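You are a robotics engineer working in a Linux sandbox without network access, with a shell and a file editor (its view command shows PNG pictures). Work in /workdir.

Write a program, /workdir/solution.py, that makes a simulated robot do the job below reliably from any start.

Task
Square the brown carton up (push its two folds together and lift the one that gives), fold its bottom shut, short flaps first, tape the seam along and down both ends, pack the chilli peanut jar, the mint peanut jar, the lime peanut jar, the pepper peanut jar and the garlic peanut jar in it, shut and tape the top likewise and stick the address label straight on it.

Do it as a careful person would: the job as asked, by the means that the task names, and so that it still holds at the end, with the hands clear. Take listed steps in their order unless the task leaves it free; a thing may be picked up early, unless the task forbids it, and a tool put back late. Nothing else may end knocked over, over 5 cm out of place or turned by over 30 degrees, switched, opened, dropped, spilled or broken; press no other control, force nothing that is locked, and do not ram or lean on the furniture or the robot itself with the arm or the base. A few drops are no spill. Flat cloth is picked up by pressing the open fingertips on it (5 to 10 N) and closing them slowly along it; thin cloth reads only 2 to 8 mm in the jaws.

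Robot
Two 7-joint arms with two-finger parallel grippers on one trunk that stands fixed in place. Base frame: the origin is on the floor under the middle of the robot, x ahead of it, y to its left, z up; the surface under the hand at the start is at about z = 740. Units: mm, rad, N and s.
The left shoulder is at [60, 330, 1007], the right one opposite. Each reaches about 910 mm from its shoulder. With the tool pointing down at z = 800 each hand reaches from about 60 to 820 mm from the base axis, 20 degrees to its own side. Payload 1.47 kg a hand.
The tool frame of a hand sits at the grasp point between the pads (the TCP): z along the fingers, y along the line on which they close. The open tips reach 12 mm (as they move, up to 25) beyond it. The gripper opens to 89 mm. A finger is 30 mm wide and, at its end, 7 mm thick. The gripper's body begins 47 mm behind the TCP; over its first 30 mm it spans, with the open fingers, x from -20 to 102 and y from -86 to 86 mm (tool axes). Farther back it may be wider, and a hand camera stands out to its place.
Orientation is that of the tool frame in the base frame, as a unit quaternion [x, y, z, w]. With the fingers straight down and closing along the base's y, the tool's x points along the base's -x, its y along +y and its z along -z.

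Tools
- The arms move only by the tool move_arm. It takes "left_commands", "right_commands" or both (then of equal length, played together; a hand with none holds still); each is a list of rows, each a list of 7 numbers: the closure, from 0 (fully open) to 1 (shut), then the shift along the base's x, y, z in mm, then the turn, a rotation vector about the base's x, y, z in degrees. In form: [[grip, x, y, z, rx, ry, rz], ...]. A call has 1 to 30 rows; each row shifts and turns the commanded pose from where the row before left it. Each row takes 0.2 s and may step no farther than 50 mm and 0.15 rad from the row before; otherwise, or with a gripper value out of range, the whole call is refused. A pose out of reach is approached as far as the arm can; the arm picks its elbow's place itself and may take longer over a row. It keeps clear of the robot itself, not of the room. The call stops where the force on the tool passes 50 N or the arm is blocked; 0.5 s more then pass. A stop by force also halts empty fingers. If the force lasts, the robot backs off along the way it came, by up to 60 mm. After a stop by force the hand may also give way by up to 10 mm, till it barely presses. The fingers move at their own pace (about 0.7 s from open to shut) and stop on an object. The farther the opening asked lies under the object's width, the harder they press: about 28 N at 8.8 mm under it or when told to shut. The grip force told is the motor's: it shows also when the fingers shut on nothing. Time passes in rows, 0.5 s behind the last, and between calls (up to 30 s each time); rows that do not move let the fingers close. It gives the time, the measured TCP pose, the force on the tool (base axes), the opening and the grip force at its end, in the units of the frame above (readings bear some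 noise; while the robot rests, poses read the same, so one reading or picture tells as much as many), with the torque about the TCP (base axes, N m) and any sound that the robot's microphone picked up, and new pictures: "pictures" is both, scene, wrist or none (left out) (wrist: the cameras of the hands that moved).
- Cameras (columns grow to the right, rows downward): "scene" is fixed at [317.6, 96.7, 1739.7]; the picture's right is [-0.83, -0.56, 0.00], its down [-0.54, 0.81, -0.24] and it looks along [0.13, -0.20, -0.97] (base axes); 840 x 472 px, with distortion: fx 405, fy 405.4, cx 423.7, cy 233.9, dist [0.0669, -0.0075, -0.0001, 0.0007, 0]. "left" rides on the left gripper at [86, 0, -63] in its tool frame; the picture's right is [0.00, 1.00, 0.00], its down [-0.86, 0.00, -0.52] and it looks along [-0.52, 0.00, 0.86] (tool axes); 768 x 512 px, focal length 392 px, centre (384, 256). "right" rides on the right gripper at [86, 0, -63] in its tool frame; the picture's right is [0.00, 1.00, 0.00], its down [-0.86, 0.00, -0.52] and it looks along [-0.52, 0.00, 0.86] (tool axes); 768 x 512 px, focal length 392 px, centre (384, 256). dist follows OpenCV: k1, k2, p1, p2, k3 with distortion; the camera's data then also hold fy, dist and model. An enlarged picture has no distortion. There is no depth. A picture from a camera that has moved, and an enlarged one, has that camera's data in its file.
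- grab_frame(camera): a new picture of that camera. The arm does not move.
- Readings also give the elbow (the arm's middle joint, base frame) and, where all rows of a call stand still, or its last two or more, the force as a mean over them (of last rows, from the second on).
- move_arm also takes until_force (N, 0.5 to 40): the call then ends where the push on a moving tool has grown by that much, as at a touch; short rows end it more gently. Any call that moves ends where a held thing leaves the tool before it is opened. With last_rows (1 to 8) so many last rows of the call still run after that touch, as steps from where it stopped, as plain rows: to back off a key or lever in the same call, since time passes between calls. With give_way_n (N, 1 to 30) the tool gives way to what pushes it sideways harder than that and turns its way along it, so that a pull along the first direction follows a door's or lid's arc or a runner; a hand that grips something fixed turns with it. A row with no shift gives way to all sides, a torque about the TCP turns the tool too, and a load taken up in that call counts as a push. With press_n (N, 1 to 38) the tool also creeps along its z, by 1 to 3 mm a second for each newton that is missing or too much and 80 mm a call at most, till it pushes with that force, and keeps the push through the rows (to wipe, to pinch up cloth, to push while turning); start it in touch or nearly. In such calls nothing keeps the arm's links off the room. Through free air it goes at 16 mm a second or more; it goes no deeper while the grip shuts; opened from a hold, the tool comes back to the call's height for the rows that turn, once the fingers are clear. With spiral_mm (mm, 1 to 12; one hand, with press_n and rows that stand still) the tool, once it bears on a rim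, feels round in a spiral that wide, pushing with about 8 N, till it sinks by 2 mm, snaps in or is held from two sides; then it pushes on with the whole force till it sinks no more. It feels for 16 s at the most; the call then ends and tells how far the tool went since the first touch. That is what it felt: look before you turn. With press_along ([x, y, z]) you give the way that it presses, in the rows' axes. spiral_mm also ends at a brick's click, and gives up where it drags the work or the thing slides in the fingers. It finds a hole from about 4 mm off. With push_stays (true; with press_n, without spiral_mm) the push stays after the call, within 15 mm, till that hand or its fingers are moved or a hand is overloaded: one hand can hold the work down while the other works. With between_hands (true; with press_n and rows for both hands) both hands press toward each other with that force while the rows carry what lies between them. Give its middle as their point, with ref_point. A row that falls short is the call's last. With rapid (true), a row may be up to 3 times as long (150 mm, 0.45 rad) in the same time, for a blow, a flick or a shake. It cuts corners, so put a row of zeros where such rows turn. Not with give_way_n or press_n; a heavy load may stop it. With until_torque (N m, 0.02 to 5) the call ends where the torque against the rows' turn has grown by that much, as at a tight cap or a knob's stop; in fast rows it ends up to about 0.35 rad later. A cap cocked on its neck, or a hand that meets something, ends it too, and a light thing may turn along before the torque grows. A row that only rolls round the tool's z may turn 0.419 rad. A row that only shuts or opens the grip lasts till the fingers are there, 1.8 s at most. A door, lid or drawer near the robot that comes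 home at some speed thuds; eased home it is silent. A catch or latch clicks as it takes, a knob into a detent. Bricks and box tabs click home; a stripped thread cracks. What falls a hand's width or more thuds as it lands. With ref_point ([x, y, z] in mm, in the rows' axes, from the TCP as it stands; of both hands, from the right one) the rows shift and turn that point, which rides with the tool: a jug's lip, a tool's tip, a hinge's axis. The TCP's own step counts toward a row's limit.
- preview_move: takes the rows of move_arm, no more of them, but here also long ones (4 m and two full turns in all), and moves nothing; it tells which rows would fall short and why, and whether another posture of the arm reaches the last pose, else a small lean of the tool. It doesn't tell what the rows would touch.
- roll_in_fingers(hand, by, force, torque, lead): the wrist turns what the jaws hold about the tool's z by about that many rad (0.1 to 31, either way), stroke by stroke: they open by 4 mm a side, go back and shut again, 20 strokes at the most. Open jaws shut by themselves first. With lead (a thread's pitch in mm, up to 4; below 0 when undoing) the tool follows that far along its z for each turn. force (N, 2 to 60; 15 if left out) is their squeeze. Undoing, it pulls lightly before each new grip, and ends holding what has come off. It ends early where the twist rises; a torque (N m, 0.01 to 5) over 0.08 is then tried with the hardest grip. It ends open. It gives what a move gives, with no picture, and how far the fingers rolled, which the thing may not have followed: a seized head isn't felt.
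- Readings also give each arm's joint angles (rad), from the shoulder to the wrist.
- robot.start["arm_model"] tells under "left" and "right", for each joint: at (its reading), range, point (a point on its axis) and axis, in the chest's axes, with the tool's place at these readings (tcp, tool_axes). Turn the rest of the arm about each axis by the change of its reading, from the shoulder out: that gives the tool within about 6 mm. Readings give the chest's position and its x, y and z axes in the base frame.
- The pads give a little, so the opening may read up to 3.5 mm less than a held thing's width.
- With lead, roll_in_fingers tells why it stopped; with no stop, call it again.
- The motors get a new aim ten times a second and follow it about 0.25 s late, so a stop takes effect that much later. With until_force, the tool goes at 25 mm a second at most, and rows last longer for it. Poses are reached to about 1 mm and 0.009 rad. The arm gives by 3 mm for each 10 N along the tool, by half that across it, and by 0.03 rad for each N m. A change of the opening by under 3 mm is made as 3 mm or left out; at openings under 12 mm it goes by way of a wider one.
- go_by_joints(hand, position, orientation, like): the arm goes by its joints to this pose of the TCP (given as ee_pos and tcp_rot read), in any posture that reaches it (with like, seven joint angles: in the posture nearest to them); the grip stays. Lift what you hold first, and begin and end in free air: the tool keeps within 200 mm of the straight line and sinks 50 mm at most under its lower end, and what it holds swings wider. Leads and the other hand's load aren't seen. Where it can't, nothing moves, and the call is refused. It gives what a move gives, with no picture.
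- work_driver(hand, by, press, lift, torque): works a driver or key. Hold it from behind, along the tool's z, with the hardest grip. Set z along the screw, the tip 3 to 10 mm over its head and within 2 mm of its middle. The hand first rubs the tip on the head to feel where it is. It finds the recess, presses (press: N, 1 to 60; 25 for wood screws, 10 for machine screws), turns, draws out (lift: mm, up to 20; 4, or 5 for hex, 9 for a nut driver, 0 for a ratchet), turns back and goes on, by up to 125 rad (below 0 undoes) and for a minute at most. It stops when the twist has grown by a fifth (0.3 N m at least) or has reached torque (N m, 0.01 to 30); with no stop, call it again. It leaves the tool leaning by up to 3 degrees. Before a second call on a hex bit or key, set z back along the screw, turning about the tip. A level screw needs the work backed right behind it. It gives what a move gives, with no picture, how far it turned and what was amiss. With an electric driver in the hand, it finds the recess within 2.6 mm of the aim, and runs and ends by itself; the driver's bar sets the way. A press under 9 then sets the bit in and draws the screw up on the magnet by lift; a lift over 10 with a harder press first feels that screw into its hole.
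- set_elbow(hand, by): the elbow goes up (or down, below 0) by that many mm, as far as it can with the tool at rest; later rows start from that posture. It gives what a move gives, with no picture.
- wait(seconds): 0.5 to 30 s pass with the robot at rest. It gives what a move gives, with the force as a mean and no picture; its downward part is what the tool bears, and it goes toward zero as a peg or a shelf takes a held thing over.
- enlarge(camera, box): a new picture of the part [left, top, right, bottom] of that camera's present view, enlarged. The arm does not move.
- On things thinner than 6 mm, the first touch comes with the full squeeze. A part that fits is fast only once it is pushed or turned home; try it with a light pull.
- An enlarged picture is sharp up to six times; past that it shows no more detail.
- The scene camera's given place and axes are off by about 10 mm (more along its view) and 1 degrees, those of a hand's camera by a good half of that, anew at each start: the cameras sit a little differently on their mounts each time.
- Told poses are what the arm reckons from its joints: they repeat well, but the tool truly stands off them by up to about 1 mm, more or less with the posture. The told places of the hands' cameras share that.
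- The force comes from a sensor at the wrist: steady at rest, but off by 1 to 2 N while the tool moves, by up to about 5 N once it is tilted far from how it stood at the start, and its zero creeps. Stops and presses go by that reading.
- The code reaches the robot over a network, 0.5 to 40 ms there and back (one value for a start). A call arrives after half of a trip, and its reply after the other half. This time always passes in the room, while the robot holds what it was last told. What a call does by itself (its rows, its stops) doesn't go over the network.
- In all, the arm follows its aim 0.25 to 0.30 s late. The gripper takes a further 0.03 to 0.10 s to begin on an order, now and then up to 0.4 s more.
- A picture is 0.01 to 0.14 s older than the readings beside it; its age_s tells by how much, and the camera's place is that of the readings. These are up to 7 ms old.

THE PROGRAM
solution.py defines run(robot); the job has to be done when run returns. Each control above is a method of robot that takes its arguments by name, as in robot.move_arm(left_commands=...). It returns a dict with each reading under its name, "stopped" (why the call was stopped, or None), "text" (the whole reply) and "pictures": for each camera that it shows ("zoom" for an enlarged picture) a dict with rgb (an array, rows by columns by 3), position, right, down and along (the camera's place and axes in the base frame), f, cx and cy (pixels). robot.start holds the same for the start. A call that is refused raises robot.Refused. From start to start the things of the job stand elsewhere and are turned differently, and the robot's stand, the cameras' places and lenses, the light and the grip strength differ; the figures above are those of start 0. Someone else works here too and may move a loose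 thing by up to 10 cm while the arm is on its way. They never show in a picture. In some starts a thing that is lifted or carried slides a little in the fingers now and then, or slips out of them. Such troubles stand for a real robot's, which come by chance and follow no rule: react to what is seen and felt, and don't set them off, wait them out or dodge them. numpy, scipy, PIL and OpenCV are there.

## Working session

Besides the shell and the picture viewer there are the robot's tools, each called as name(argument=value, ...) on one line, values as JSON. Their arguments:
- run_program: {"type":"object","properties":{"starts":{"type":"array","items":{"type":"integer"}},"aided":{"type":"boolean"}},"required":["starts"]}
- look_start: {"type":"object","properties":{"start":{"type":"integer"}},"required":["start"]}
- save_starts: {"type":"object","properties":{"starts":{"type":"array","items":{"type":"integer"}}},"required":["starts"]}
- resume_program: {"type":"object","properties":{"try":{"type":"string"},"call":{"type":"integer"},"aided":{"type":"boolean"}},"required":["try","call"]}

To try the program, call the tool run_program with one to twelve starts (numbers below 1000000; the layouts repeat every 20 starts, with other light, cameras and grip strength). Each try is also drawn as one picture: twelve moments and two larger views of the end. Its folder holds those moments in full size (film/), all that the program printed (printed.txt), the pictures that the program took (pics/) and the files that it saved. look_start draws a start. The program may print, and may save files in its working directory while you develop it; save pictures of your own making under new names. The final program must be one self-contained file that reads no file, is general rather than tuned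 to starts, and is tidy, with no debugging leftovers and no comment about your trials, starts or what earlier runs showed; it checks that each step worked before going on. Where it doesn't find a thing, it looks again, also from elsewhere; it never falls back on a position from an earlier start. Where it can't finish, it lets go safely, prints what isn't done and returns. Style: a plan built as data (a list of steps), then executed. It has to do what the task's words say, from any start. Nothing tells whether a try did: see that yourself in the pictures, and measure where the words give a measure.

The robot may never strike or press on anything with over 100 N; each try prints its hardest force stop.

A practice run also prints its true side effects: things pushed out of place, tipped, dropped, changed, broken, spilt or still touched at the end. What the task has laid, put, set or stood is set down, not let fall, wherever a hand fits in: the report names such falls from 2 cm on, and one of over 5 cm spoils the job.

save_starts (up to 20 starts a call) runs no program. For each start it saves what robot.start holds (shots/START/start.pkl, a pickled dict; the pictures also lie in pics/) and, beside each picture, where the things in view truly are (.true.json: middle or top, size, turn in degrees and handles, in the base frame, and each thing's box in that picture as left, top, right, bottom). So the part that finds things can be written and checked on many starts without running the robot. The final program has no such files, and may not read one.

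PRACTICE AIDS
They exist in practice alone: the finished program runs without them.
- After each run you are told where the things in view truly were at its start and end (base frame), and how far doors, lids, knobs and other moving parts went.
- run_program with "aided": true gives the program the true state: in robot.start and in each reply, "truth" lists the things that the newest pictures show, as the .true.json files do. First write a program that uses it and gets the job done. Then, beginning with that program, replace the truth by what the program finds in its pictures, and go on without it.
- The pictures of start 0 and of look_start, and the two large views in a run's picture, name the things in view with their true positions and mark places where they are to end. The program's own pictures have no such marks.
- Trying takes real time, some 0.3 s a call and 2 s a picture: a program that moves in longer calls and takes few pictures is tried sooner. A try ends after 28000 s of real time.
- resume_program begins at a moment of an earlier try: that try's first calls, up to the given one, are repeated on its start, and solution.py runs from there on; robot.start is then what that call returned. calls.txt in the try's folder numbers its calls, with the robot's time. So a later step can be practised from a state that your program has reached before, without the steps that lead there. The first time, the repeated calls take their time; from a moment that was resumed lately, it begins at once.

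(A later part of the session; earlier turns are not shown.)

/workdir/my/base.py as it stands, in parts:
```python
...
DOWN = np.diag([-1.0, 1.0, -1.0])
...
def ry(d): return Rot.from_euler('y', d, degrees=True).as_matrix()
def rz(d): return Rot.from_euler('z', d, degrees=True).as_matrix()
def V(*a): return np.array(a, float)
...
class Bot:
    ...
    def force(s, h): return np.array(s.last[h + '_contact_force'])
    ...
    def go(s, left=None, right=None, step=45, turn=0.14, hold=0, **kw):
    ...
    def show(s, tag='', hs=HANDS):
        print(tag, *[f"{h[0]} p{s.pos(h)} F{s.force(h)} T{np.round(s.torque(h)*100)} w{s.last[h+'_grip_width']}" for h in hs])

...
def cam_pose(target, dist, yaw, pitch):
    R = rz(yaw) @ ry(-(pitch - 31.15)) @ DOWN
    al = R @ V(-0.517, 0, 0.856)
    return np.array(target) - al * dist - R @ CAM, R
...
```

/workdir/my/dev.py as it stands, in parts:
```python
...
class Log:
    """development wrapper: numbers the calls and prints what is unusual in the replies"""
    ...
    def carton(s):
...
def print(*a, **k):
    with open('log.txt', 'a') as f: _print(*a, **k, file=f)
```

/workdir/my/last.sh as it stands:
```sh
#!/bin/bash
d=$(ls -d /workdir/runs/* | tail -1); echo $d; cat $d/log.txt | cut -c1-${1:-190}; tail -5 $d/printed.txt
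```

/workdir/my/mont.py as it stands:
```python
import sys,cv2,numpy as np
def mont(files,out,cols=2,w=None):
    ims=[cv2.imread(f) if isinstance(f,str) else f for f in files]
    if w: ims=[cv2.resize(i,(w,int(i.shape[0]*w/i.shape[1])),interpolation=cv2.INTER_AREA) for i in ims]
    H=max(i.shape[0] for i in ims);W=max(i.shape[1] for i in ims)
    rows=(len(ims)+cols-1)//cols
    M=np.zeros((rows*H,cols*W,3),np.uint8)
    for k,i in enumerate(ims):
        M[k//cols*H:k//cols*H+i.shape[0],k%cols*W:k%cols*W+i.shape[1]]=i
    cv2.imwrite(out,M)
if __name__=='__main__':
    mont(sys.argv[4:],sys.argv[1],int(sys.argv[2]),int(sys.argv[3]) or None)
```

resume_program(try="014_start15", call=7, aided=true)

```text
start 15: the program ran to its end; ended at 43 s after 20 calls; force stops 0; side effects: tape gun is still touched; picture: runs/015_start15/film.png
truly, at the start (base frame, mm): brown carton middle [475.0, -125.0, 742.0], turned -90.0 degrees; chilli peanut jar middle [373.0, 166.0, 788.0], turned -99.0 degrees; brown carton inside top [430.0, -125.0, 838.0], turned -90.0 degrees; mint peanut jar middle [419.0, 74.0, 788.0], turned -90.0 degrees; lime peanut jar middle [465.0, 166.0, 788.0], turned -81.0 degrees; pepper peanut jar middle [511.0, 74.0, 788.0], turned -99.0 degrees; garlic peanut jar middle [557.0, 166.0, 788.0], turned -90.0 degrees; address label middle [669.0, 85.0, 815.0], turned -90.0 degrees; brown carton left bottom flap middle [380.0, -105.0, 749.0], turned to 0.0 degrees (shut 90.0, open 0.0); brown carton front bottom flap middle [376.0, -125.0, 742.0], turned to 0.0 degrees (shut 90.0, open 0.0); brown carton left wall middle [475.0, -105.0, 749.0], turned to 2.0 degrees (shut 90.0, open 0.0); jar board middle [465.0,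 120.0, 745.0], turned -90.0 degrees; brown carton back bottom flap middle [376.0, -315.0, 752.0], turned to 0.0 degrees (shut 90.0, open 0.0); brown carton back wall middle [475.0, -315.0, 752.0], turned to 178.0 degrees (shut 90.0, open 0.0); brown carton left top flap middle [570.0, -105.0, 749.0], turned to 0.0 degrees (shut 90.0, open 0.0); brown carton front top flap middle [574.0, -125.0, 742.0], turned to 0.0 degrees (shut 90.0, open 0.0)
truly, at the end (base frame, mm): brown carton inside top [430.0, -128.0, 842.0], turned -90.0 degrees; mint peanut jar middle [419.0, 74.0, 788.0], turned -90.0 degrees; lime peanut jar middle [465.0, 166.0, 788.0], turned -81.0 degrees; pepper peanut jar middle [511.0, 74.0, 788.0], turned -99.0 degrees; garlic peanut jar middle [557.0, 166.0, 788.0], turned -90.0 degrees; address label middle [669.0, 85.0, 815.0], turned -90.0 degrees; red tape gun middle [495.0, -302.0, 905.0], turned 171.0 degrees; brown carton back wall middle [475.0, -315.0, 750.0], turned to 178.0 degrees (shut 90.0, open 0.0); brown carton back top flap middle [574.0, -315.0, 749.0], turned to 0.3 degrees (shut 90.0, open 0.0); brown carton left wall middle [475.0, -105.0, 754.0], turned to 2.0 degrees (shut 90.0, open 0.0); brown carton front top flap middle [574.0, -125.0, 746.0], turned to 0.0 degrees (shut 90.0, open 0.0); brown carton left top flap middle [570.0, -105.0, 754.0], turned to 0.0 degrees (shut 90.0, open 0.0); brown carton back bottom flap middle [376.0, -315.0, 750.0], turned to 0.0 degrees (shut 90.0, open 0.0); brown carton front bottom flap middle [376.0, -125.0, 746.0], turned to 0.0 degrees (shut 90.0, open 0.0); brown carton left bottom flap middle [380.0, -105.0, 754.0], turned to 0.0 degrees (shut 90.0, open 0.0); leaflet middle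 [845.0, -220.0, 873.0], turned -90.0 degrees
truly, parts that move: brown carton left bottom flap turns from 90 (shut) to 0 (open) degrees: 0 at the start, 0 to 0 on the way, 0 at the end; brown carton front bottom flap turns from 90 (shut) to 0 (open) degrees: 0 at the start, 0 to 0 on the way, 0 at the end; brown carton left wall turns from 90 (shut) to 0 (open) degrees: 2 at the start, 2 to 2 on the way, 2 at the end; brown carton back bottom flap turns from 90 (shut) to 0 (open) degrees: 0 at the start, 0 to 0 on the way, 0 at the end; brown carton back wall turns from 90 (shut) to 0 (open) degrees: 178 at the start, 178 to 178 on the way, 178 at the end; brown carton left top flap turns from 90 (shut) to 0 (open) degrees: 0 at the start, 0 to 0 on the way, 0 at the end; brown carton front top flap turns from 90 (shut) to 0 (open) degrees: 0 at the start, 0 to 0 on the way, 0 at the end; brown carton back top flap turns from 90 (shut) to 0 (open) degrees: 0 at the start, 0 to 0.3 on the way, 0.3 at the end
```

```bash
cd /workdir; my/last.sh 260 | sed 's/inside.*| gun/gun/'; d=$(ls -d runs/* | tail -1)/pics; python3 my/mont.py my/a.png 3 640 $(ls $d/*left.png | tail -6)
```

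```text
/workdir/runs/015_start15
vertical r p[ 603.8 -300.2  986.6] F[ 0.3  0.2 -2.9] T[-16.  12.   5.] w21.9
   gun [621.0, -301.0, 927.0] yaw -169.0 tilt 90 h [[604.0, -301.0, 1020.0]]
   [3 move_arm] stopped in row 8 (right hand): the force on the tool changed by as much as was asked; the commanded pose now lies on the row's line, as far along as the tool got
touch r p[ 603.7 -300.   965.3] F[ 0.4  0.2 -2. ] T[-15.  18.   7.] w21.9
   gun [621.0, -301.0, 905.0] yaw -143.0 tilt 90 h [[604.0, -300.0, 999.0]]
z 763.5
560 r p[ 593.9 -300.4  965.6] F[0.6 0.  0.9] T[-13.  18.   5.] w21.9
550 r p[ 583.8 -300.5  965.2] F[0.7 0.1 1.3] T[-14.  19.   4.] w21.9
540 r p[ 573.5 -300.9  965.4] F[0.7 0.  1.3] T[-13.  22.   7.] w21.9
530 r p[ 563.9 -300.2  965.6] F[ 0.6 -0.2  1.3] T[-13.  18.   4.] w21.9
530 r p[ 563.9 -300.2  965.6] F[ 0.6 -0.2  1.3] T[-13.  18.   4.] w21.9
   gun [581.0, -301.0, 905.0] yaw -144.0 tilt 90 h [[564.0, -300.0, 999.0]]
520 r p[ 554.9 -301.   965.7] F[1.5 0.  7. ] T[-5. 22.  5.] w21.9
510 r p[ 544.7 -301.2  965.7] F[1.4 0.1 7.3] T[-8. 25.  4.] w21.9
500 r p[ 534.8 -301.3  965.6] F[ 1.6 -0.3  9.5] T[-10.  28.   5.] w21.9
490 r p[ 525.  -300.7  965.5] F[ 1.8 -0.3  9.4] T[-10.  31.   7.] w21.9
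490 r p[ 525.  -300.7  965.5] F[ 1.8 -0.3  9.4] T[-10.  31.   7.] w21.9
   gun [542.0, -301.0, 905.0] yaw -174.0 tilt 90 h [[525.0, -301.0, 999.0]]
480 r p[ 516.  -301.1  965.6] F[ 2.  -0.5 13.5] T[-7. 32.  4.] w21.9
470 r p[ 506.5 -301.7  965.6] F[ 2.3 -0.4 15.9] T[-1. 40.  4.] w21.9
460 r p[ 496.5 -301.6  965.7] F[ 2.3 -0.4 16.2] T[-2. 39.  4.] w21.9
450 r p[ 486.4 -301.5  965.6] F[ 2.6 -0.6 16.3] T[-10.  38.   8.] w21.9
450 r p[ 486.4 -301.5  965.6] F[ 2.6 -0.6 16.3] T[-10.  38.   8.] w21.9
   gun [503.0, -302.0, 905.0] yaw -172.0 tilt 90 h [[487.0, -302.0, 999.0]]
440 r p[ 477.8 -302.2  965.5] F[ 2.6 -0.7 20.1] T[ 1. 47.  5.] w21.9
```

View /workdir/my/a.png

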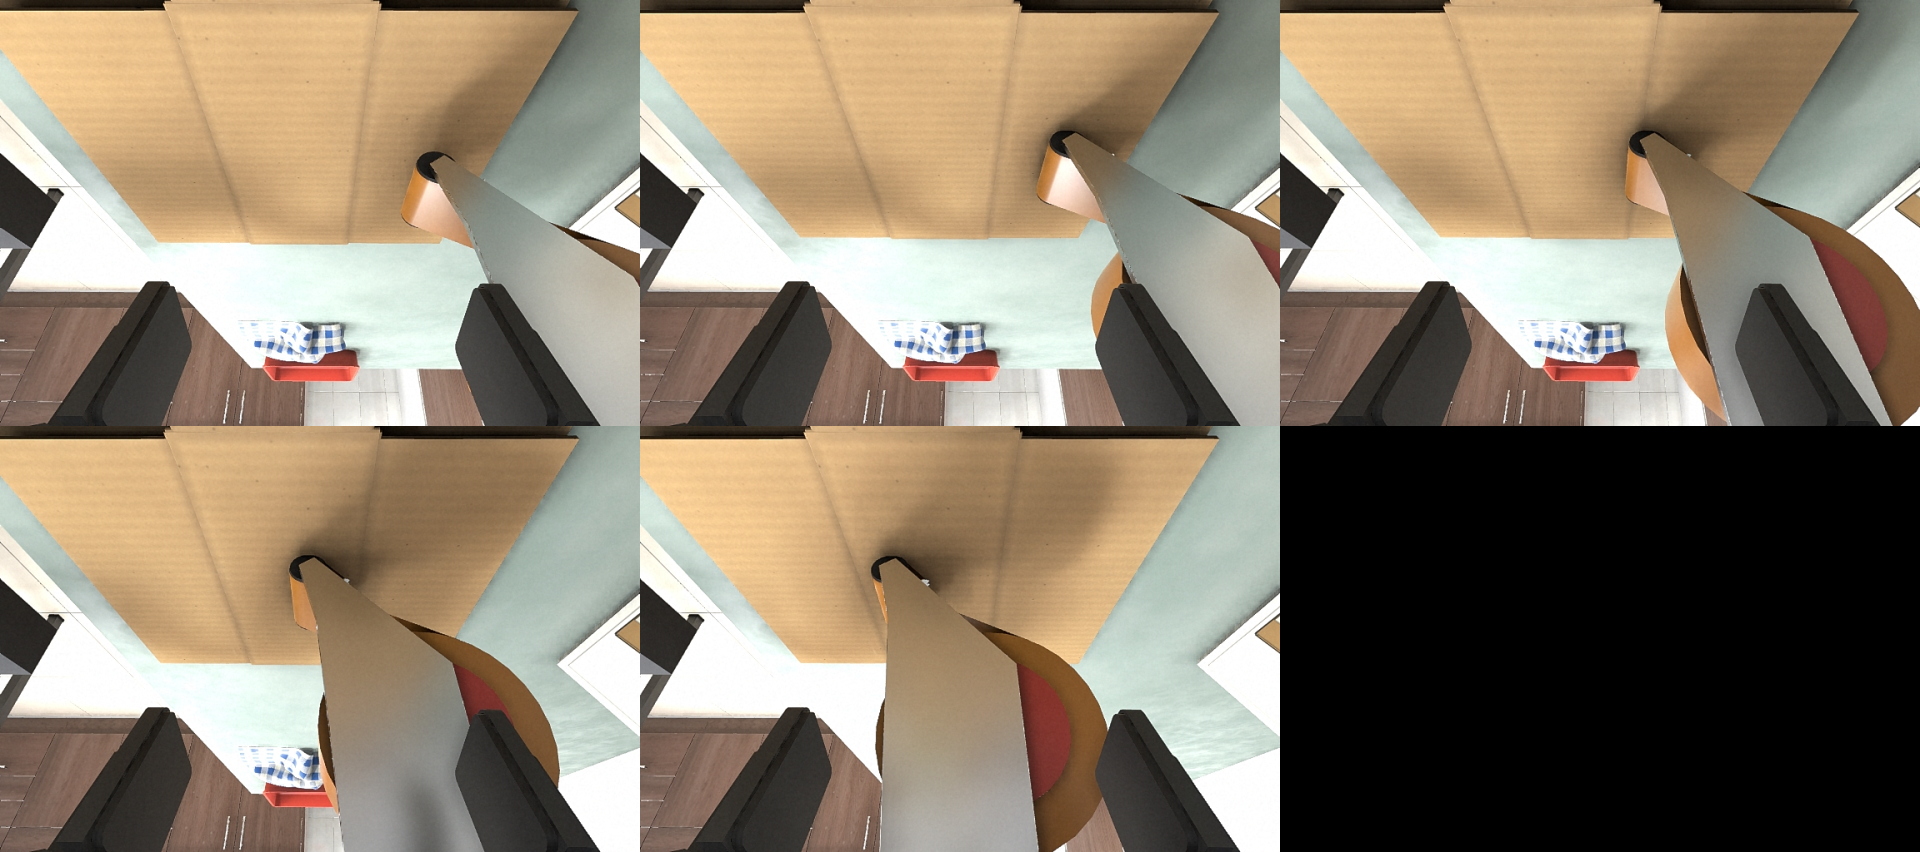

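```bash
cd /workdir; cat my/base.py my/dev.py > solution.py; cat >> solution.py <<'E'
def run(robot):
    robot=Log(robot)
    b = Bot(robot); b.grip['right']=1
    Rg=ry(-41)@DOWN; g=V(33.7,0,0)
    ROL=V(235.5,-33.5,0)
    def gun(p,G): return (np.array(p)+G@(g-ROL), G@Rg)
    Gv=rz(90)@np.stack([V(0,0,-1),V(0,-1,0),V(-1,0,0)],1)
    def G(t): return Gv@rz(-t)
    def look(tag):
        b.show(tag,['right']); robot.grab_frame(camera='left'); robot.carton()
    b.go(left=[cam_pose(V(500,-330,780),280,270,55)],right=[gun(V(510,-300,800),G(0))],hold=3)
    for t in (20,36,-20,-40,-60):
        b.go(right=[gun(V(510,-300,785),G(t))],hold=3); b.show(f'phi {t} free',['right'])
        b.go(right=[gun(V(510,-300,735),G(t))],step=4,until_force=7)
        p,R=b.cmd['right']; z=(p-G(t)@(g-ROL))[2]; print('z',z)
        for x in (510,490,470,450,470,490):
            b.go(right=[gun(V(x,-300,z-3),G(t))],step=7,hold=2); b.show(x,['right'])
            if x==450: robot.grab_frame(camera='left')
        b.go(right=[gun(V(490,-300,800),G(t))],hold=2); look('up')
E
```

```text
(no output)
```

resume_program(try="014_start15", call=7, aided=true)

```text
start 15: the program ran to its end; ended at 98 s after 56 calls; force stops 0; side effects: none; picture: runs/016_start15/film.png
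truly, at the start (base frame, mm): brown carton middle [475.0, -125.0, 742.0], turned -90.0 degrees; chilli peanut jar middle [373.0, 166.0, 788.0], turned -99.0 degrees; brown carton inside top [430.0, -125.0, 838.0], turned -90.0 degrees; mint peanut jar middle [419.0, 74.0, 788.0], turned -90.0 degrees; lime peanut jar middle [465.0, 166.0, 788.0], turned -81.0 degrees; pepper peanut jar middle [511.0, 74.0, 788.0], turned -99.0 degrees; garlic peanut jar middle [557.0, 166.0, 788.0], turned -90.0 degrees; address label middle [669.0, 85.0, 815.0], turned -90.0 degrees; brown carton left bottom flap middle [380.0, -105.0, 749.0], turned to 0.0 degrees (shut 90.0, open 0.0); brown carton front bottom flap middle [376.0, -125.0, 742.0], turned to 0.0 degrees (shut 90.0, open 0.0); brown carton left wall middle [475.0, -105.0, 749.0], turned to 2.0 degrees (shut 90.0, open 0.0); jar board middle [465.0, 120.0, 745.0], turned -90.0 degrees; brown carton back bottom flap middle [376.0, -315.0, 752.0], turned to 0.0 degrees (shut 90.0, open 0.0); brown carton back wall middle [475.0, -315.0, 752.0], turned to 178.0 degrees (shut 90.0, open 0.0); brown carton left top flap middle [570.0, -105.0, 749.0], turned to 0.0 degrees (shut 90.0, open 0.0); brown carton front top flap middle [574.0, -125.0, 742.0], turned to 0.0 degrees (shut 90.0, open 0.0)
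truly, at the end (base frame, mm): brown carton middle [475.0, -125.0, 746.0], turned -90.0 degrees; brown carton inside top [430.0, -128.0, 842.0], turned -90.0 degrees; mint peanut jar middle [419.0, 74.0, 788.0], turned -90.0 degrees; lime peanut jar middle [465.0, 166.0, 788.0], turned -81.0 degrees; pepper peanut jar middle [511.0, 74.0, 788.0], turned -99.0 degrees; garlic peanut jar middle [557.0, 166.0, 788.0], turned -90.0 degrees; address label middle [669.0, 85.0, 815.0], turned -90.0 degrees; red tape gun middle [492.0, -323.0, 838.0], turned 161.0 degrees; brown carton back bottom flap middle [376.0, -315.0, 749.0], turned to 0.3 degrees (shut 90.0, open 0.0); brown carton left wall middle [475.0, -105.0, 754.0], turned to 2.0 degrees (shut 90.0, open 0.0); brown carton back wall middle [475.0, -315.0, 750.0], turned to 178.0 degrees (shut 90.0, open 0.0); brown carton front top flap middle [574.0, -125.0, 746.0], turned to 0.0 degrees (shut 90.0, open 0.0); brown carton left top flap middle [570.0, -105.0, 754.0], turned to 0.0 degrees (shut 90.0, open 0.0); brown carton back top flap middle [574.0, -315.0, 749.0], turned to 0.3 degrees (shut 90.0, open 0.0); brown carton left bottom flap middle [380.0, -105.0, 754.0], turned to 0.0 degrees (shut 90.0, open 0.0); brown carton front bottom flap middle [376.0, -125.0, 746.0], turned to 0.0 degrees (shut 90.0, open 0.0)
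truly, parts that move: brown carton left bottom flap turns from 90 (shut) to 0 (open) degrees: 0 at the start, 0 to 0 on the way, 0 at the end; brown carton front bottom flap turns from 90 (shut) to 0 (open) degrees: 0 at the start, 0 to 0 on the way, 0 at the end; brown carton left wall turns from 90 (shut) to 0 (open) degrees: 2 at the start, 2 to 2 on the way, 2 at the end; brown carton back bottom flap turns from 90 (shut) to 0 (open) degrees: 0 at the start, 0 to 0.3 on the way, 0.3 at the end; brown carton back wall turns from 90 (shut) to 0 (open) degrees: 178 at the start, 178 to 178 on the way, 178 at the end; brown carton left top flap turns from 90 (shut) to 0 (open) degrees: 0 at the start, 0 to 0 on the way, 0 at the end; brown carton front top flap turns from 90 (shut) to 0 (open) degrees: 0 at the start, 0 to 0 on the way, 0 at the end; brown carton back top flap turns from 90 (shut) to 0 (open) degrees: 0 at the start, 0 to 0.3 on the way, 0.3 at the end
```

```bash
cd /workdir; my/last.sh 260 | sed 's/inside.*| gun/gun/'; d=$(ls -d runs/* | tail -1)/pics; python3 my/mont.py my/a.png 4 480 $(ls $d/*left.png | tail -10)
```

```text
/workdir/runs/016_start15
phi 20 free r p[ 610.5 -300.1  963.5] F[ 0.5  0.1 -2.9] T[-14.  -4.   6.] w21.9
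   [3 move_arm] stopped in row 9 (right hand): the force on the tool changed by as much as was asked; the commanded pose now lies on the row's line, as far along as the tool got
z 762.6277039268135
510 r p[ 610.5 -300.3  940.6] F[ 0.9 -0.2  4.5] T[-20.  60.  11.] w21.9
490 r p[ 590.4 -299.8  940.5] F[1.5 0.3 4.4] T[-10.  59.  10.] w21.9
470 r p[ 570.5 -300.5  940.5] F[1.4 0.  4.3] T[-9. 59. 10.] w21.9
450 r p[ 550.4 -300.7  940.3] F[1.1 0.5 4.6] T[-7. 57.  5.] w21.9
470 r p[ 569.9 -300.   939.2] F[-0.5 -0.1  4.3] T[-11.  78.   6.] w21.9
490 r p[ 590.  -300.6  939.2] F[-0.5  0.   4.5] T[-17.  82.   9.] w21.9
up r p[ 590.4 -299.9  978.1] F[ 0.4  0.3 -2.9] T[-16.  -4.   6.] w21.9
   gun [586.0, -300.0, 916.0] yaw -179.0 tilt 90 h [[602.0, -300.0, 1010.0]]
phi 36 free r p[ 656.  -300.4  928.5] F[ 0.5  0.7 -2.7] T[-21. -17.  10.] w21.9
   [14 move_arm] stopped in row 9 (right hand): the force on the tool changed by as much as was asked; the commanded pose now lies on the row's line, as far along as the tool got
z 760.5311764869334
510 r p[ 653.3 -299.9  903.9] F[ 0.8 -0.2  6.4] T[-14. 117.  18.] w22.5
490 r p[ 636.6 -300.   904.4] F[1.5 0.6 6. ] T[-10.  99.  12.] w22.5
470 r p[ 616.6 -300.4  904.3] F[1.2 0.5 6.1] T[ -7. 105.   9.] w22.5
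450 r p[ 597.2 -300.4  904. ] F[1.5 0.1 6.5] T[ -9. 104.  11.] w22.5
470 r p[ 615.6 -300.3  903.5] F[-0.1  0.1  5.8] T[-16. 114.  15.] w22.5
490 r p[ 635.2 -300.3  904.1] F[0.2 0.1 5.2] T[-19. 104.  19.] w22.5
up r p[ 636.9 -300.3  945.4] F[-0.9  0.3  3.3] T[-11.  36.  12.] w23.1
   gun [545.0, -313.0, 837.0] yaw 166.0 tilt 91 h [[600.0, -328.0, 913.0]]
   [24 move_arm] stopped in row 6 (right hand): the held thing left the tool; the commanded pose is now the measured one
phi -20 free r p[ 520.7 -300.3  973.9] F[0.7 0.2 1.4] T[-17.   8.   9.] w0.0
z 735.0
510 r p[ 472.2 -300.2  932.3] F[0.8 0.1 1.5] T[-17.  14.  10.] w0.0
490 r p[ 452.5 -300.1  932.8] F[ 0.6 -0.2  1.4] T[-13.  11.   6.] w0.0
470 r p[ 432.3 -300.5  932.9] F[0.7 0.  1.1] T[-12.  10.   8.] w0.0
450 r p[ 412.1 -300.9  932.7] F[0.8 0.1 1.2] T[-14.  11.   9.] w0.0
470 r p[ 432.8 -300.7  932. ] F[0.7 0.  1.3] T[-16.  11.   9.] w0.0
490 r p[ 452.8 -300.3  932.2] F[0.4 0.2 1.3] T[-16.   9.   4.] w0.0
up r p[ 452.  -300.3 1000.8] F[0.6 0.1 1.2] T[-14.  10.   7.] w0.0
   gun [492.0, -323.0, 838.0] yaw 161.0 tilt 92 h [[539.0, -340.0, 919.0]]
phi -40 free r p[ 406.4 -300.5  961.2] F[ 1.  -0.1  1.3] T[-14.  15.  13.] w0.0
z 735.0
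510 r p[ 406.4 -300.3  908.2] F[ 0.8 -0.3  1.6] T[-16.  18.  12.] w0.0
490 r p[ 386.2 -300.1  908.1] F[ 0.7 -0.1  1.5] T[-16.  16.   8.] w0.0
470 r p[ 366.3 -300.3  908.1] F[ 0.7 -0.2  1.2] T[-11.  14.   9.] w0.0
450 r p[ 345.7 -300.2  908. ] F[ 0.8 -0.1  1.4] T[-16.  16.  11.] w0.0
470 r p[ 365.8 -300.1  908.4] F[ 0.6 -0.1  1.5] T[-16.  14.   7.] w0.0
490 r p[ 385.7 -300.6  908.3] F[ 0.5 -0.3  1.4] T[-13.  14.   9.] w0.0
up r p[ 385.5 -300.4  976.6] F[ 0.5 -0.2  1.5] T[-16.  14.   7.] w0.0
   gun [492.0, -323.0, 838.0] yaw 161.0 tilt 92 h [[539.0, -340.0, 919.0]]
phi -60 free r p[ 352.1 -300.4  915.2] F[ 0.7 -0.4  1.7] T[-16.  18.  11.] w0.0
z 735.0
510 r p[ 352.3 -300.6  862.6] F[ 0.8 -0.4  1.7] T[-18.  19.  13.] w0.0
490 r p[ 331.7 -300.2  862.7] F[ 0.8 -0.3  1.6] T[-16.  18.  11.] w0.0
470 r p[ 311.7 -299.9  862.4] F[ 0.8 -0.1  1.6] T[-18.  18.  10.] w0.0
450 r p[ 292.1 -300.1  862.8] F[ 1.1 -0.4  1.7] T[-17.  21.  15.] w0.0
470 r p[ 312.2 -300.   862.9] F[ 0.8 -0.4  1.7] T[-18.  19.  13.] w0.0
490 r p[ 332.3 -300.3  863. ] F[ 0.7 -0.4  1.8] T[-20.  20.  12.] w0.0
up r p[ 331.4 -300.1  930.7] F[ 0.6 -0.2  1.7] T[-19.  17.   8.] w0.0
   gun [492.0, -323.0, 838.0] yaw 161.0 tilt 92 h [[539.0, -340.0, 919.0]]
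```

View /workdir/my/a.png

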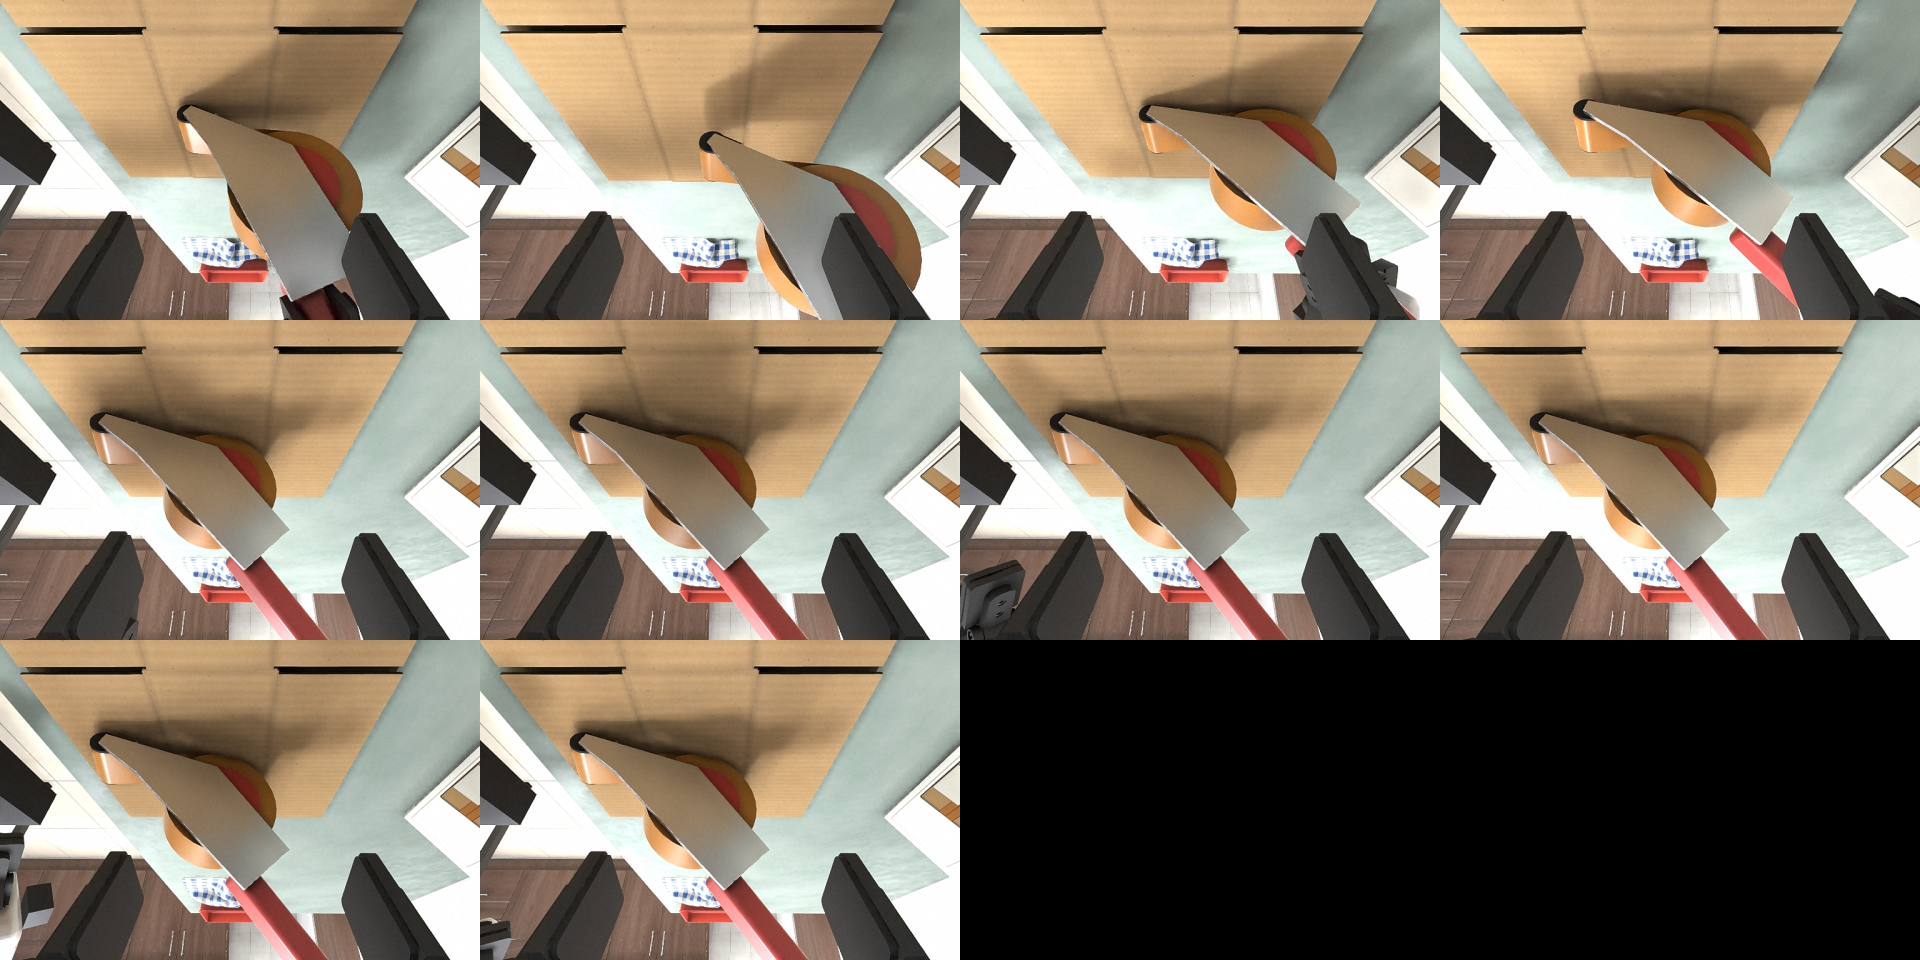

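```bash
cd /workdir; sed -i 's/for t in (20,36,-20,-40,-60)/for t in (-20,-40,-60,-75)/; s/until_force=7/until_force=4/; s/z-3)/z-4)/' solution.py
```

```text
(no output)
```

resume_program(try="014_start15", call=7, aided=true)

```text
start 15: the program ran to its end; ended at 79 s after 45 calls; force stops 0; side effects: tape gun is still touched; picture: runs/017_start15/film.png
truly, at the start (base frame, mm): brown carton middle [475.0, -125.0, 742.0], turned -90.0 degrees; chilli peanut jar middle [373.0, 166.0, 788.0], turned -99.0 degrees; brown carton inside top [430.0, -125.0, 838.0], turned -90.0 degrees; mint peanut jar middle [419.0, 74.0, 788.0], turned -90.0 degrees; lime peanut jar middle [465.0, 166.0, 788.0], turned -81.0 degrees; pepper peanut jar middle [511.0, 74.0, 788.0], turned -99.0 degrees; garlic peanut jar middle [557.0, 166.0, 788.0], turned -90.0 degrees; address label middle [669.0, 85.0, 815.0], turned -90.0 degrees; brown carton left bottom flap middle [380.0, -105.0, 749.0], turned to 0.0 degrees (shut 90.0, open 0.0); brown carton front bottom flap middle [376.0, -125.0, 742.0], turned to 0.0 degrees (shut 90.0, open 0.0); brown carton left wall middle [475.0, -105.0, 749.0], turned to 2.0 degrees (shut 90.0, open 0.0); jar board middle [465.0, 120.0, 745.0], turned -90.0 degrees; brown carton back bottom flap middle [376.0, -315.0, 752.0], turned to 0.0 degrees (shut 90.0, open 0.0); brown carton back wall middle [475.0, -315.0, 752.0], turned to 178.0 degrees (shut 90.0, open 0.0); brown carton left top flap middle [570.0, -105.0, 749.0], turned to 0.0 degrees (shut 90.0, open 0.0); brown carton front top flap middle [574.0, -125.0, 742.0], turned to 0.0 degrees (shut 90.0, open 0.0)
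truly, at the end (base frame, mm): brown carton middle [475.0, -125.0, 742.0], turned -90.0 degrees; brown carton inside top [430.0, -125.0, 838.0], turned -90.0 degrees; mint peanut jar middle [419.0, 74.0, 788.0], turned -90.0 degrees; lime peanut jar middle [465.0, 166.0, 788.0], turned -81.0 degrees; pepper peanut jar middle [511.0, 74.0, 788.0], turned -99.0 degrees; garlic peanut jar middle [557.0, 166.0, 788.0], turned -90.0 degrees; address label middle [669.0, 85.0, 815.0], turned -90.0 degrees; red tape gun middle [366.0, -301.0, 884.0], turned 0.0 degrees; brown carton back bottom flap middle [376.0, -315.0, 752.0], turned to 0.0 degrees (shut 90.0, open 0.0); brown carton right bottom flap middle [380.0, -335.0, 745.0], turned to 0.0 degrees (shut 90.0, open 0.0); brown carton left wall middle [475.0, -105.0, 749.0], turned to 2.0 degrees (shut 90.0, open 0.0); brown carton back wall middle [475.0, -315.0, 752.0], turned to 178.0 degrees (shut 90.0, open 0.0); brown carton front top flap middle [574.0, -125.0, 742.0], turned to -0.0 degrees (shut 90.0, open 0.0); brown carton left top flap middle [570.0, -105.0, 749.0], turned to 0.1 degrees (shut 90.0, open 0.0); brown carton back top flap middle [574.0, -315.0, 752.0], turned to 0.0 degrees (shut 90.0, open 0.0); brown carton front bottom flap middle [376.0, -125.0, 742.0], turned to -0.0 degrees (shut 90.0, open 0.0)
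truly, parts that move: brown carton left bottom flap turns from 90 (shut) to 0 (open) degrees: 0 at the start, 0 to 0.1 on the way, 0.1 at the end; brown carton front bottom flap turns from 90 (shut) to 0 (open) degrees: 0 at the start, 0 to 0 on the way, -0 at the end; brown carton left wall turns from 90 (shut) to 0 (open) degrees: 2 at the start, 2 to 2 on the way, 2 at the end; brown carton back bottom flap turns from 90 (shut) to 0 (open) degrees: 0 at the start, 0 to 0 on the way, 0 at the end; brown carton back wall turns from 90 (shut) to 0 (open) degrees: 178 at the start, 178 to 178 on the way, 178 at the end; brown carton left top flap turns from 90 (shut) to 0 (open) degrees: 0 at the start, 0 to 0.1 on the way, 0.1 at the end; brown carton front top flap turns from 90 (shut) to 0 (open) degrees: 0 at the start, 0 to 0 on the way, -0 at the end; brown carton back top flap turns from 90 (shut) to 0 (open) degrees: 0 at the start, 0 to 0 on the way, 0 at the end
```

```bash
cd /workdir; my/last.sh 260 | sed 's/inside.*| gun/gun/'; d=$(ls -d runs/* | tail -1)/pics; python3 my/mont.py my/a.png 4 480 $(ls $d/*left.png | tail -8)
```

```text
/workdir/runs/017_start15
phi -20 free r p[ 472.3 -299.8  986.1] F[ 0.6 -0.4 -2.8] T[-12.  30.   8.] w21.9
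   [3 move_arm] stopped in row 8 (right hand): the force on the tool changed by as much as was asked; the commanded pose now lies on the row's line, as far along as the tool got
z 764.9123543239938
510 r p[ 472.8 -300.4  965.1] F[0.  0.6 5.2] T[5. 5. 6.] w21.9
490 r p[ 453.2 -301.1  965.1] F[ 1.2 -0.5  4.1] T[-13. -14.   4.] w21.9
470 r p[ 432.7 -301.1  964.8] F[ 1.1 -0.5  4.1] T[-12. -14.   4.] w21.9
450 r p[ 413.4 -301.1  964.7] F[ 1.3 -0.3  4.6] T[-15. -19.   4.] w21.9
470 r p[ 432.4 -300.8  965.2] F[-1.  -0.1  7.7] T[-7. 11.  3.] w21.9
490 r p[ 452.1 -301.1  965.1] F[-0.9 -0.1  7.5] T[-4. 10.  5.] w21.9
up r p[ 452.  -299.8 1001. ] F[ 0.2  0.1 -3. ] T[-13.  26.   3.] w21.9
   gun [489.0, -301.0, 950.0] yaw -2.0 tilt 89 h [[441.0, -299.0, 1032.0]]
phi -40 free r p[ 406.3 -299.8  960.3] F[ 0.5 -0.3 -2.7] T[-13.  41.   9.] w21.9
   [14 move_arm] stopped in row 8 (right hand): the force on the tool changed by as much as was asked; the commanded pose now lies on the row's line, as far along as the tool got
z 763.6788464540911
510 r p[ 406.7 -300.4  938.8] F[-0.3 -0.7  5. ] T[-17. -26.   0.] w21.9
490 r p[ 387.  -300.4  937.6] F[ 1.3 -0.4  4.1] T[ -7. -46.   6.] w21.9
470 r p[ 366.8 -300.9  937.5] F[ 1.6 -0.3  4.5] T[-11. -46.   7.] w21.9
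450 r p[ 346.6 -299.8  938.2] F[ 1.2 -0.8  4.4] T[-15. -42.   3.] w21.9
470 r p[ 366.3 -300.1  937.7] F[-0.4 -0.4  6.8] T[ -7. -40.   9.] w21.9
490 r p[ 386.2 -300.   938. ] F[-0.6 -0.4  6.5] T[ -7. -38.   6.] w21.9
up r p[ 385.8 -299.   976.3] F[ 0.7 -0.2 -2.7] T[-15.  44.   8.] w21.9
   gun [437.0, -299.0, 941.0] yaw 0.0 tilt 90 h [[365.0, -299.0, 1002.0]]
phi -60 free r p[ 352.1 -298.5  913.9] F[ 0.8 -0.4 -2.5] T[-16.  52.  13.] w21.9
   [25 move_arm] stopped in row 8 (right hand): the force on the tool changed by as much as was asked; the commanded pose now lies on the row's line, as far along as the tool got
z 762.5881489732212
510 r p[ 351.9 -300.   890.4] F[ 1.5 -0.7  3.8] T[ -9. -57.  11.] w21.9
490 r p[ 331.7 -299.7  890. ] F[ 1.  -0.8  4. ] T[-11. -57.   7.] w21.9
470 r p[ 311.5 -299.7  889.8] F[ 0.  -0.3  4.2] T[ -7. -45.  13.] w22.5
450 r p[ 291.7 -300.5  889.8] F[ 1.1 -0.7  3.2] T[-11. -46.   8.] w22.5
470 r p[ 311.7 -300.1  890.2] F[ 0.4 -0.6  3.4] T[ -9. -39.  12.] w22.5
490 r p[ 331.8 -300.2  889.9] F[ 0.8 -0.4  3.5] T[ -8. -44.  13.] w22.5
up r p[ 330.8 -299.7  929.8] F[ 0.9 -0.3 -2.5] T[-16.  53.  13.] w21.9
   gun [391.0, -300.0, 914.0] yaw 0.0 tilt 90 h [[302.0, -300.0, 947.0]]
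phi -75 free r p[ 323.  -300.   869.4] F[ 0.9 -0.3 -2.3] T[-19.  56.  15.] w21.9
   [36 move_arm] stopped in row 9 (right hand): the force on the tool changed by as much as was asked; the commanded pose now lies on the row's line, as far along as the tool got
z 760.6118015176276
510 r p[ 324.1 -299.2  844. ] F[ 0.6 -0.8  4.6] T[-12. -72.  10.] w21.9
490 r p[ 304.4 -300.4  843.8] F[ 1.3 -0.6  4.3] T[-14. -78.   4.] w21.9
470 r p[ 283.7 -300.2  843.3] F[ 1.2 -0.7  4.8] T[-13. -81.   6.] w21.9
450 r p[ 264.1 -300.2  843.5] F[ 1.4 -0.7  4.4] T[-11. -79.   8.] w21.9
470 r p[ 283.2 -299.4  843.4] F[ 0.4 -0.7  5. ] T[-13. -75.  14.] w22.5
490 r p[ 303.2 -299.6  843.4] F[ 0.4 -0.5  5.2] T[-13. -75.  18.] w22.5
up r p[ 303.2 -300.4  885. ] F[ 0.9 -0.4 -2.7] T[-15.  53.  14.] w21.9
   gun [366.0, -301.0, 884.0] yaw 0.0 tilt 90 h [[272.0, -300.0, 894.0]]
```

View /workdir/my/a.png

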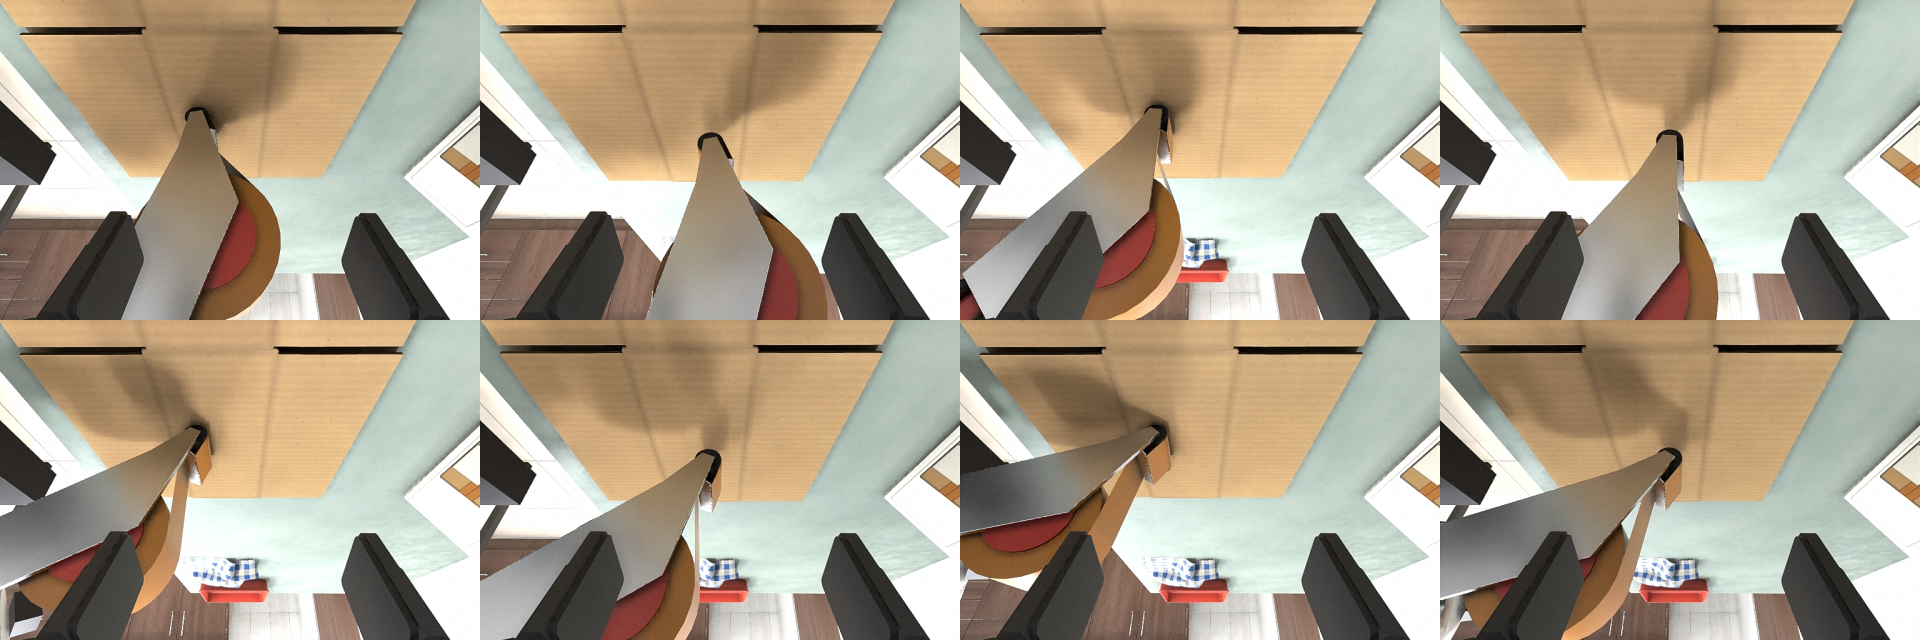

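```bash
cd /workdir; cat my/base.py my/dev.py > solution.py; cat >> solution.py <<'E'
def run(robot):
    robot=Log(robot)
    b = Bot(robot); b.grip['right']=1
    Rg=ry(-41)@DOWN; g=V(33.7,0,0)
    ROL=V(235.5,-33.5,0)
    def gun(p,G): return (np.array(p)+G@(g-ROL), G@Rg)
    Gv=rz(90)@np.stack([V(0,0,-1),V(0,-1,0),V(-1,0,0)],1)
    def G(t): return Gv@rz(-t)
    def look(tag):
        b.show(tag,['right']); robot.grab_frame(camera='left'); robot.carton()
    y=-105
    b.go(left=[cam_pose(V(480,y,780),330,270,45)],right=[gun(V(510,-300,800),G(0))],hold=3)
    for t in (0,20,-30,-60):
        b.go(right=[gun(V(495,y,785),G(t))],hold=3); b.show(f'phi {t} free',['right'])
        b.go(right=[gun(V(495,y,735),G(t))],step=4,until_force=4)
        p,R=b.cmd['right']; z=(p-G(t)@(g-ROL))[2]; print('z',z)
        for x in (495,475,455,435,415):
            b.go(right=[gun(V(x,y,z-4),G(t))],step=7,hold=2); b.show(x,['right'])
            if x==415: robot.grab_frame(camera='left')
        if b.force('right')[0]>2.2: break
        b.go(right=[gun(V(415,y,800),G(t))],hold=2); look('up')
E
```

```text
(no output)
```

resume_program(try="014_start15", call=7, aided=true)

```text
start 15: the program ran to its end; ended at 74 s after 41 calls; force stops 0; side effects: tape gun is still touched; picture: runs/018_start15/film.png
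truly, at the start (base frame, mm): brown carton middle [475.0, -125.0, 742.0], turned -90.0 degrees; chilli peanut jar middle [373.0, 166.0, 788.0], turned -99.0 degrees; brown carton inside top [430.0, -125.0, 838.0], turned -90.0 degrees; mint peanut jar middle [419.0, 74.0, 788.0], turned -90.0 degrees; lime peanut jar middle [465.0, 166.0, 788.0], turned -81.0 degrees; pepper peanut jar middle [511.0, 74.0, 788.0], turned -99.0 degrees; garlic peanut jar middle [557.0, 166.0, 788.0], turned -90.0 degrees; address label middle [669.0, 85.0, 815.0], turned -90.0 degrees; brown carton left bottom flap middle [380.0, -105.0, 749.0], turned to 0.0 degrees (shut 90.0, open 0.0); brown carton front bottom flap middle [376.0, -125.0, 742.0], turned to 0.0 degrees (shut 90.0, open 0.0); brown carton left wall middle [475.0, -105.0, 749.0], turned to 2.0 degrees (shut 90.0, open 0.0); jar board middle [465.0, 120.0, 745.0], turned -90.0 degrees; brown carton back bottom flap middle [376.0, -315.0, 752.0], turned to 0.0 degrees (shut 90.0, open 0.0); brown carton back wall middle [475.0, -315.0, 752.0], turned to 178.0 degrees (shut 90.0, open 0.0); brown carton left top flap middle [570.0, -105.0, 749.0], turned to 0.0 degrees (shut 90.0, open 0.0); brown carton front top flap middle [574.0, -125.0, 742.0], turned to 0.0 degrees (shut 90.0, open 0.0)
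truly, at the end (base frame, mm): brown carton middle [475.0, -125.0, 742.0], turned -90.0 degrees; chilli peanut jar middle [373.0, 166.0, 788.0], turned -99.0 degrees; mint peanut jar middle [419.0, 74.0, 788.0], turned -90.0 degrees; lime peanut jar middle [465.0, 166.0, 788.0], turned -81.0 degrees; pepper peanut jar middle [511.0, 74.0, 788.0], turned -99.0 degrees; garlic peanut jar middle [557.0, 166.0, 788.0], turned -90.0 degrees; address label middle [669.0, 85.0, 815.0], turned -90.0 degrees; red tape gun middle [364.0, -101.0, 874.0], turned 2.0 degrees; brown carton left bottom flap middle [380.0, -105.0, 749.0], turned to 0.3 degrees (shut 90.0, open 0.0); brown carton front bottom flap middle [376.0, -125.0, 742.0], turned to 0.0 degrees (shut 90.0, open 0.0); brown carton left wall middle [475.0, -105.0, 749.0], turned to 2.0 degrees (shut 90.0, open 0.0); jar board middle [465.0, 120.0, 745.0], turned -90.0 degrees; brown carton back bottom flap middle [376.0, -315.0, 752.0], turned to 0.0 degrees (shut 90.0, open 0.0); brown carton left top flap middle [570.0, -105.0, 749.0], turned to 0.0 degrees (shut 90.0, open 0.0); brown carton front top flap middle [574.0, -125.0, 742.0], turned to 0.0 degrees (shut 90.0, open 0.0); label feeder middle [695.0, 85.0, 777.0], turned -90.0 degrees
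truly, parts that move: brown carton left bottom flap turns from 90 (shut) to 0 (open) degrees: 0 at the start, 0 to 0.3 on the way, 0.3 at the end; brown carton front bottom flap turns from 90 (shut) to 0 (open) degrees: 0 at the start, 0 to 0 on the way, 0 at the end; brown carton left wall turns from 90 (shut) to 0 (open) degrees: 2 at the start, 2 to 2 on the way, 2 at the end; brown carton back bottom flap turns from 90 (shut) to 0 (open) degrees: 0 at the start, 0 to 0 on the way, 0 at the end; brown carton back wall turns from 90 (shut) to 0 (open) degrees: 178 at the start, 178 to 178 on the way, 178 at the end; brown carton left top flap turns from 90 (shut) to 0 (open) degrees: 0 at the start, 0 to 0 on the way, 0 at the end; brown carton front top flap turns from 90 (shut) to 0 (open) degrees: 0 at the start, 0 to 0 on the way, 0 at the end; brown carton back top flap turns from 90 (shut) to 0 (open) degrees: 0 at the start, 0 to 0 on the way, 0 at the end
```

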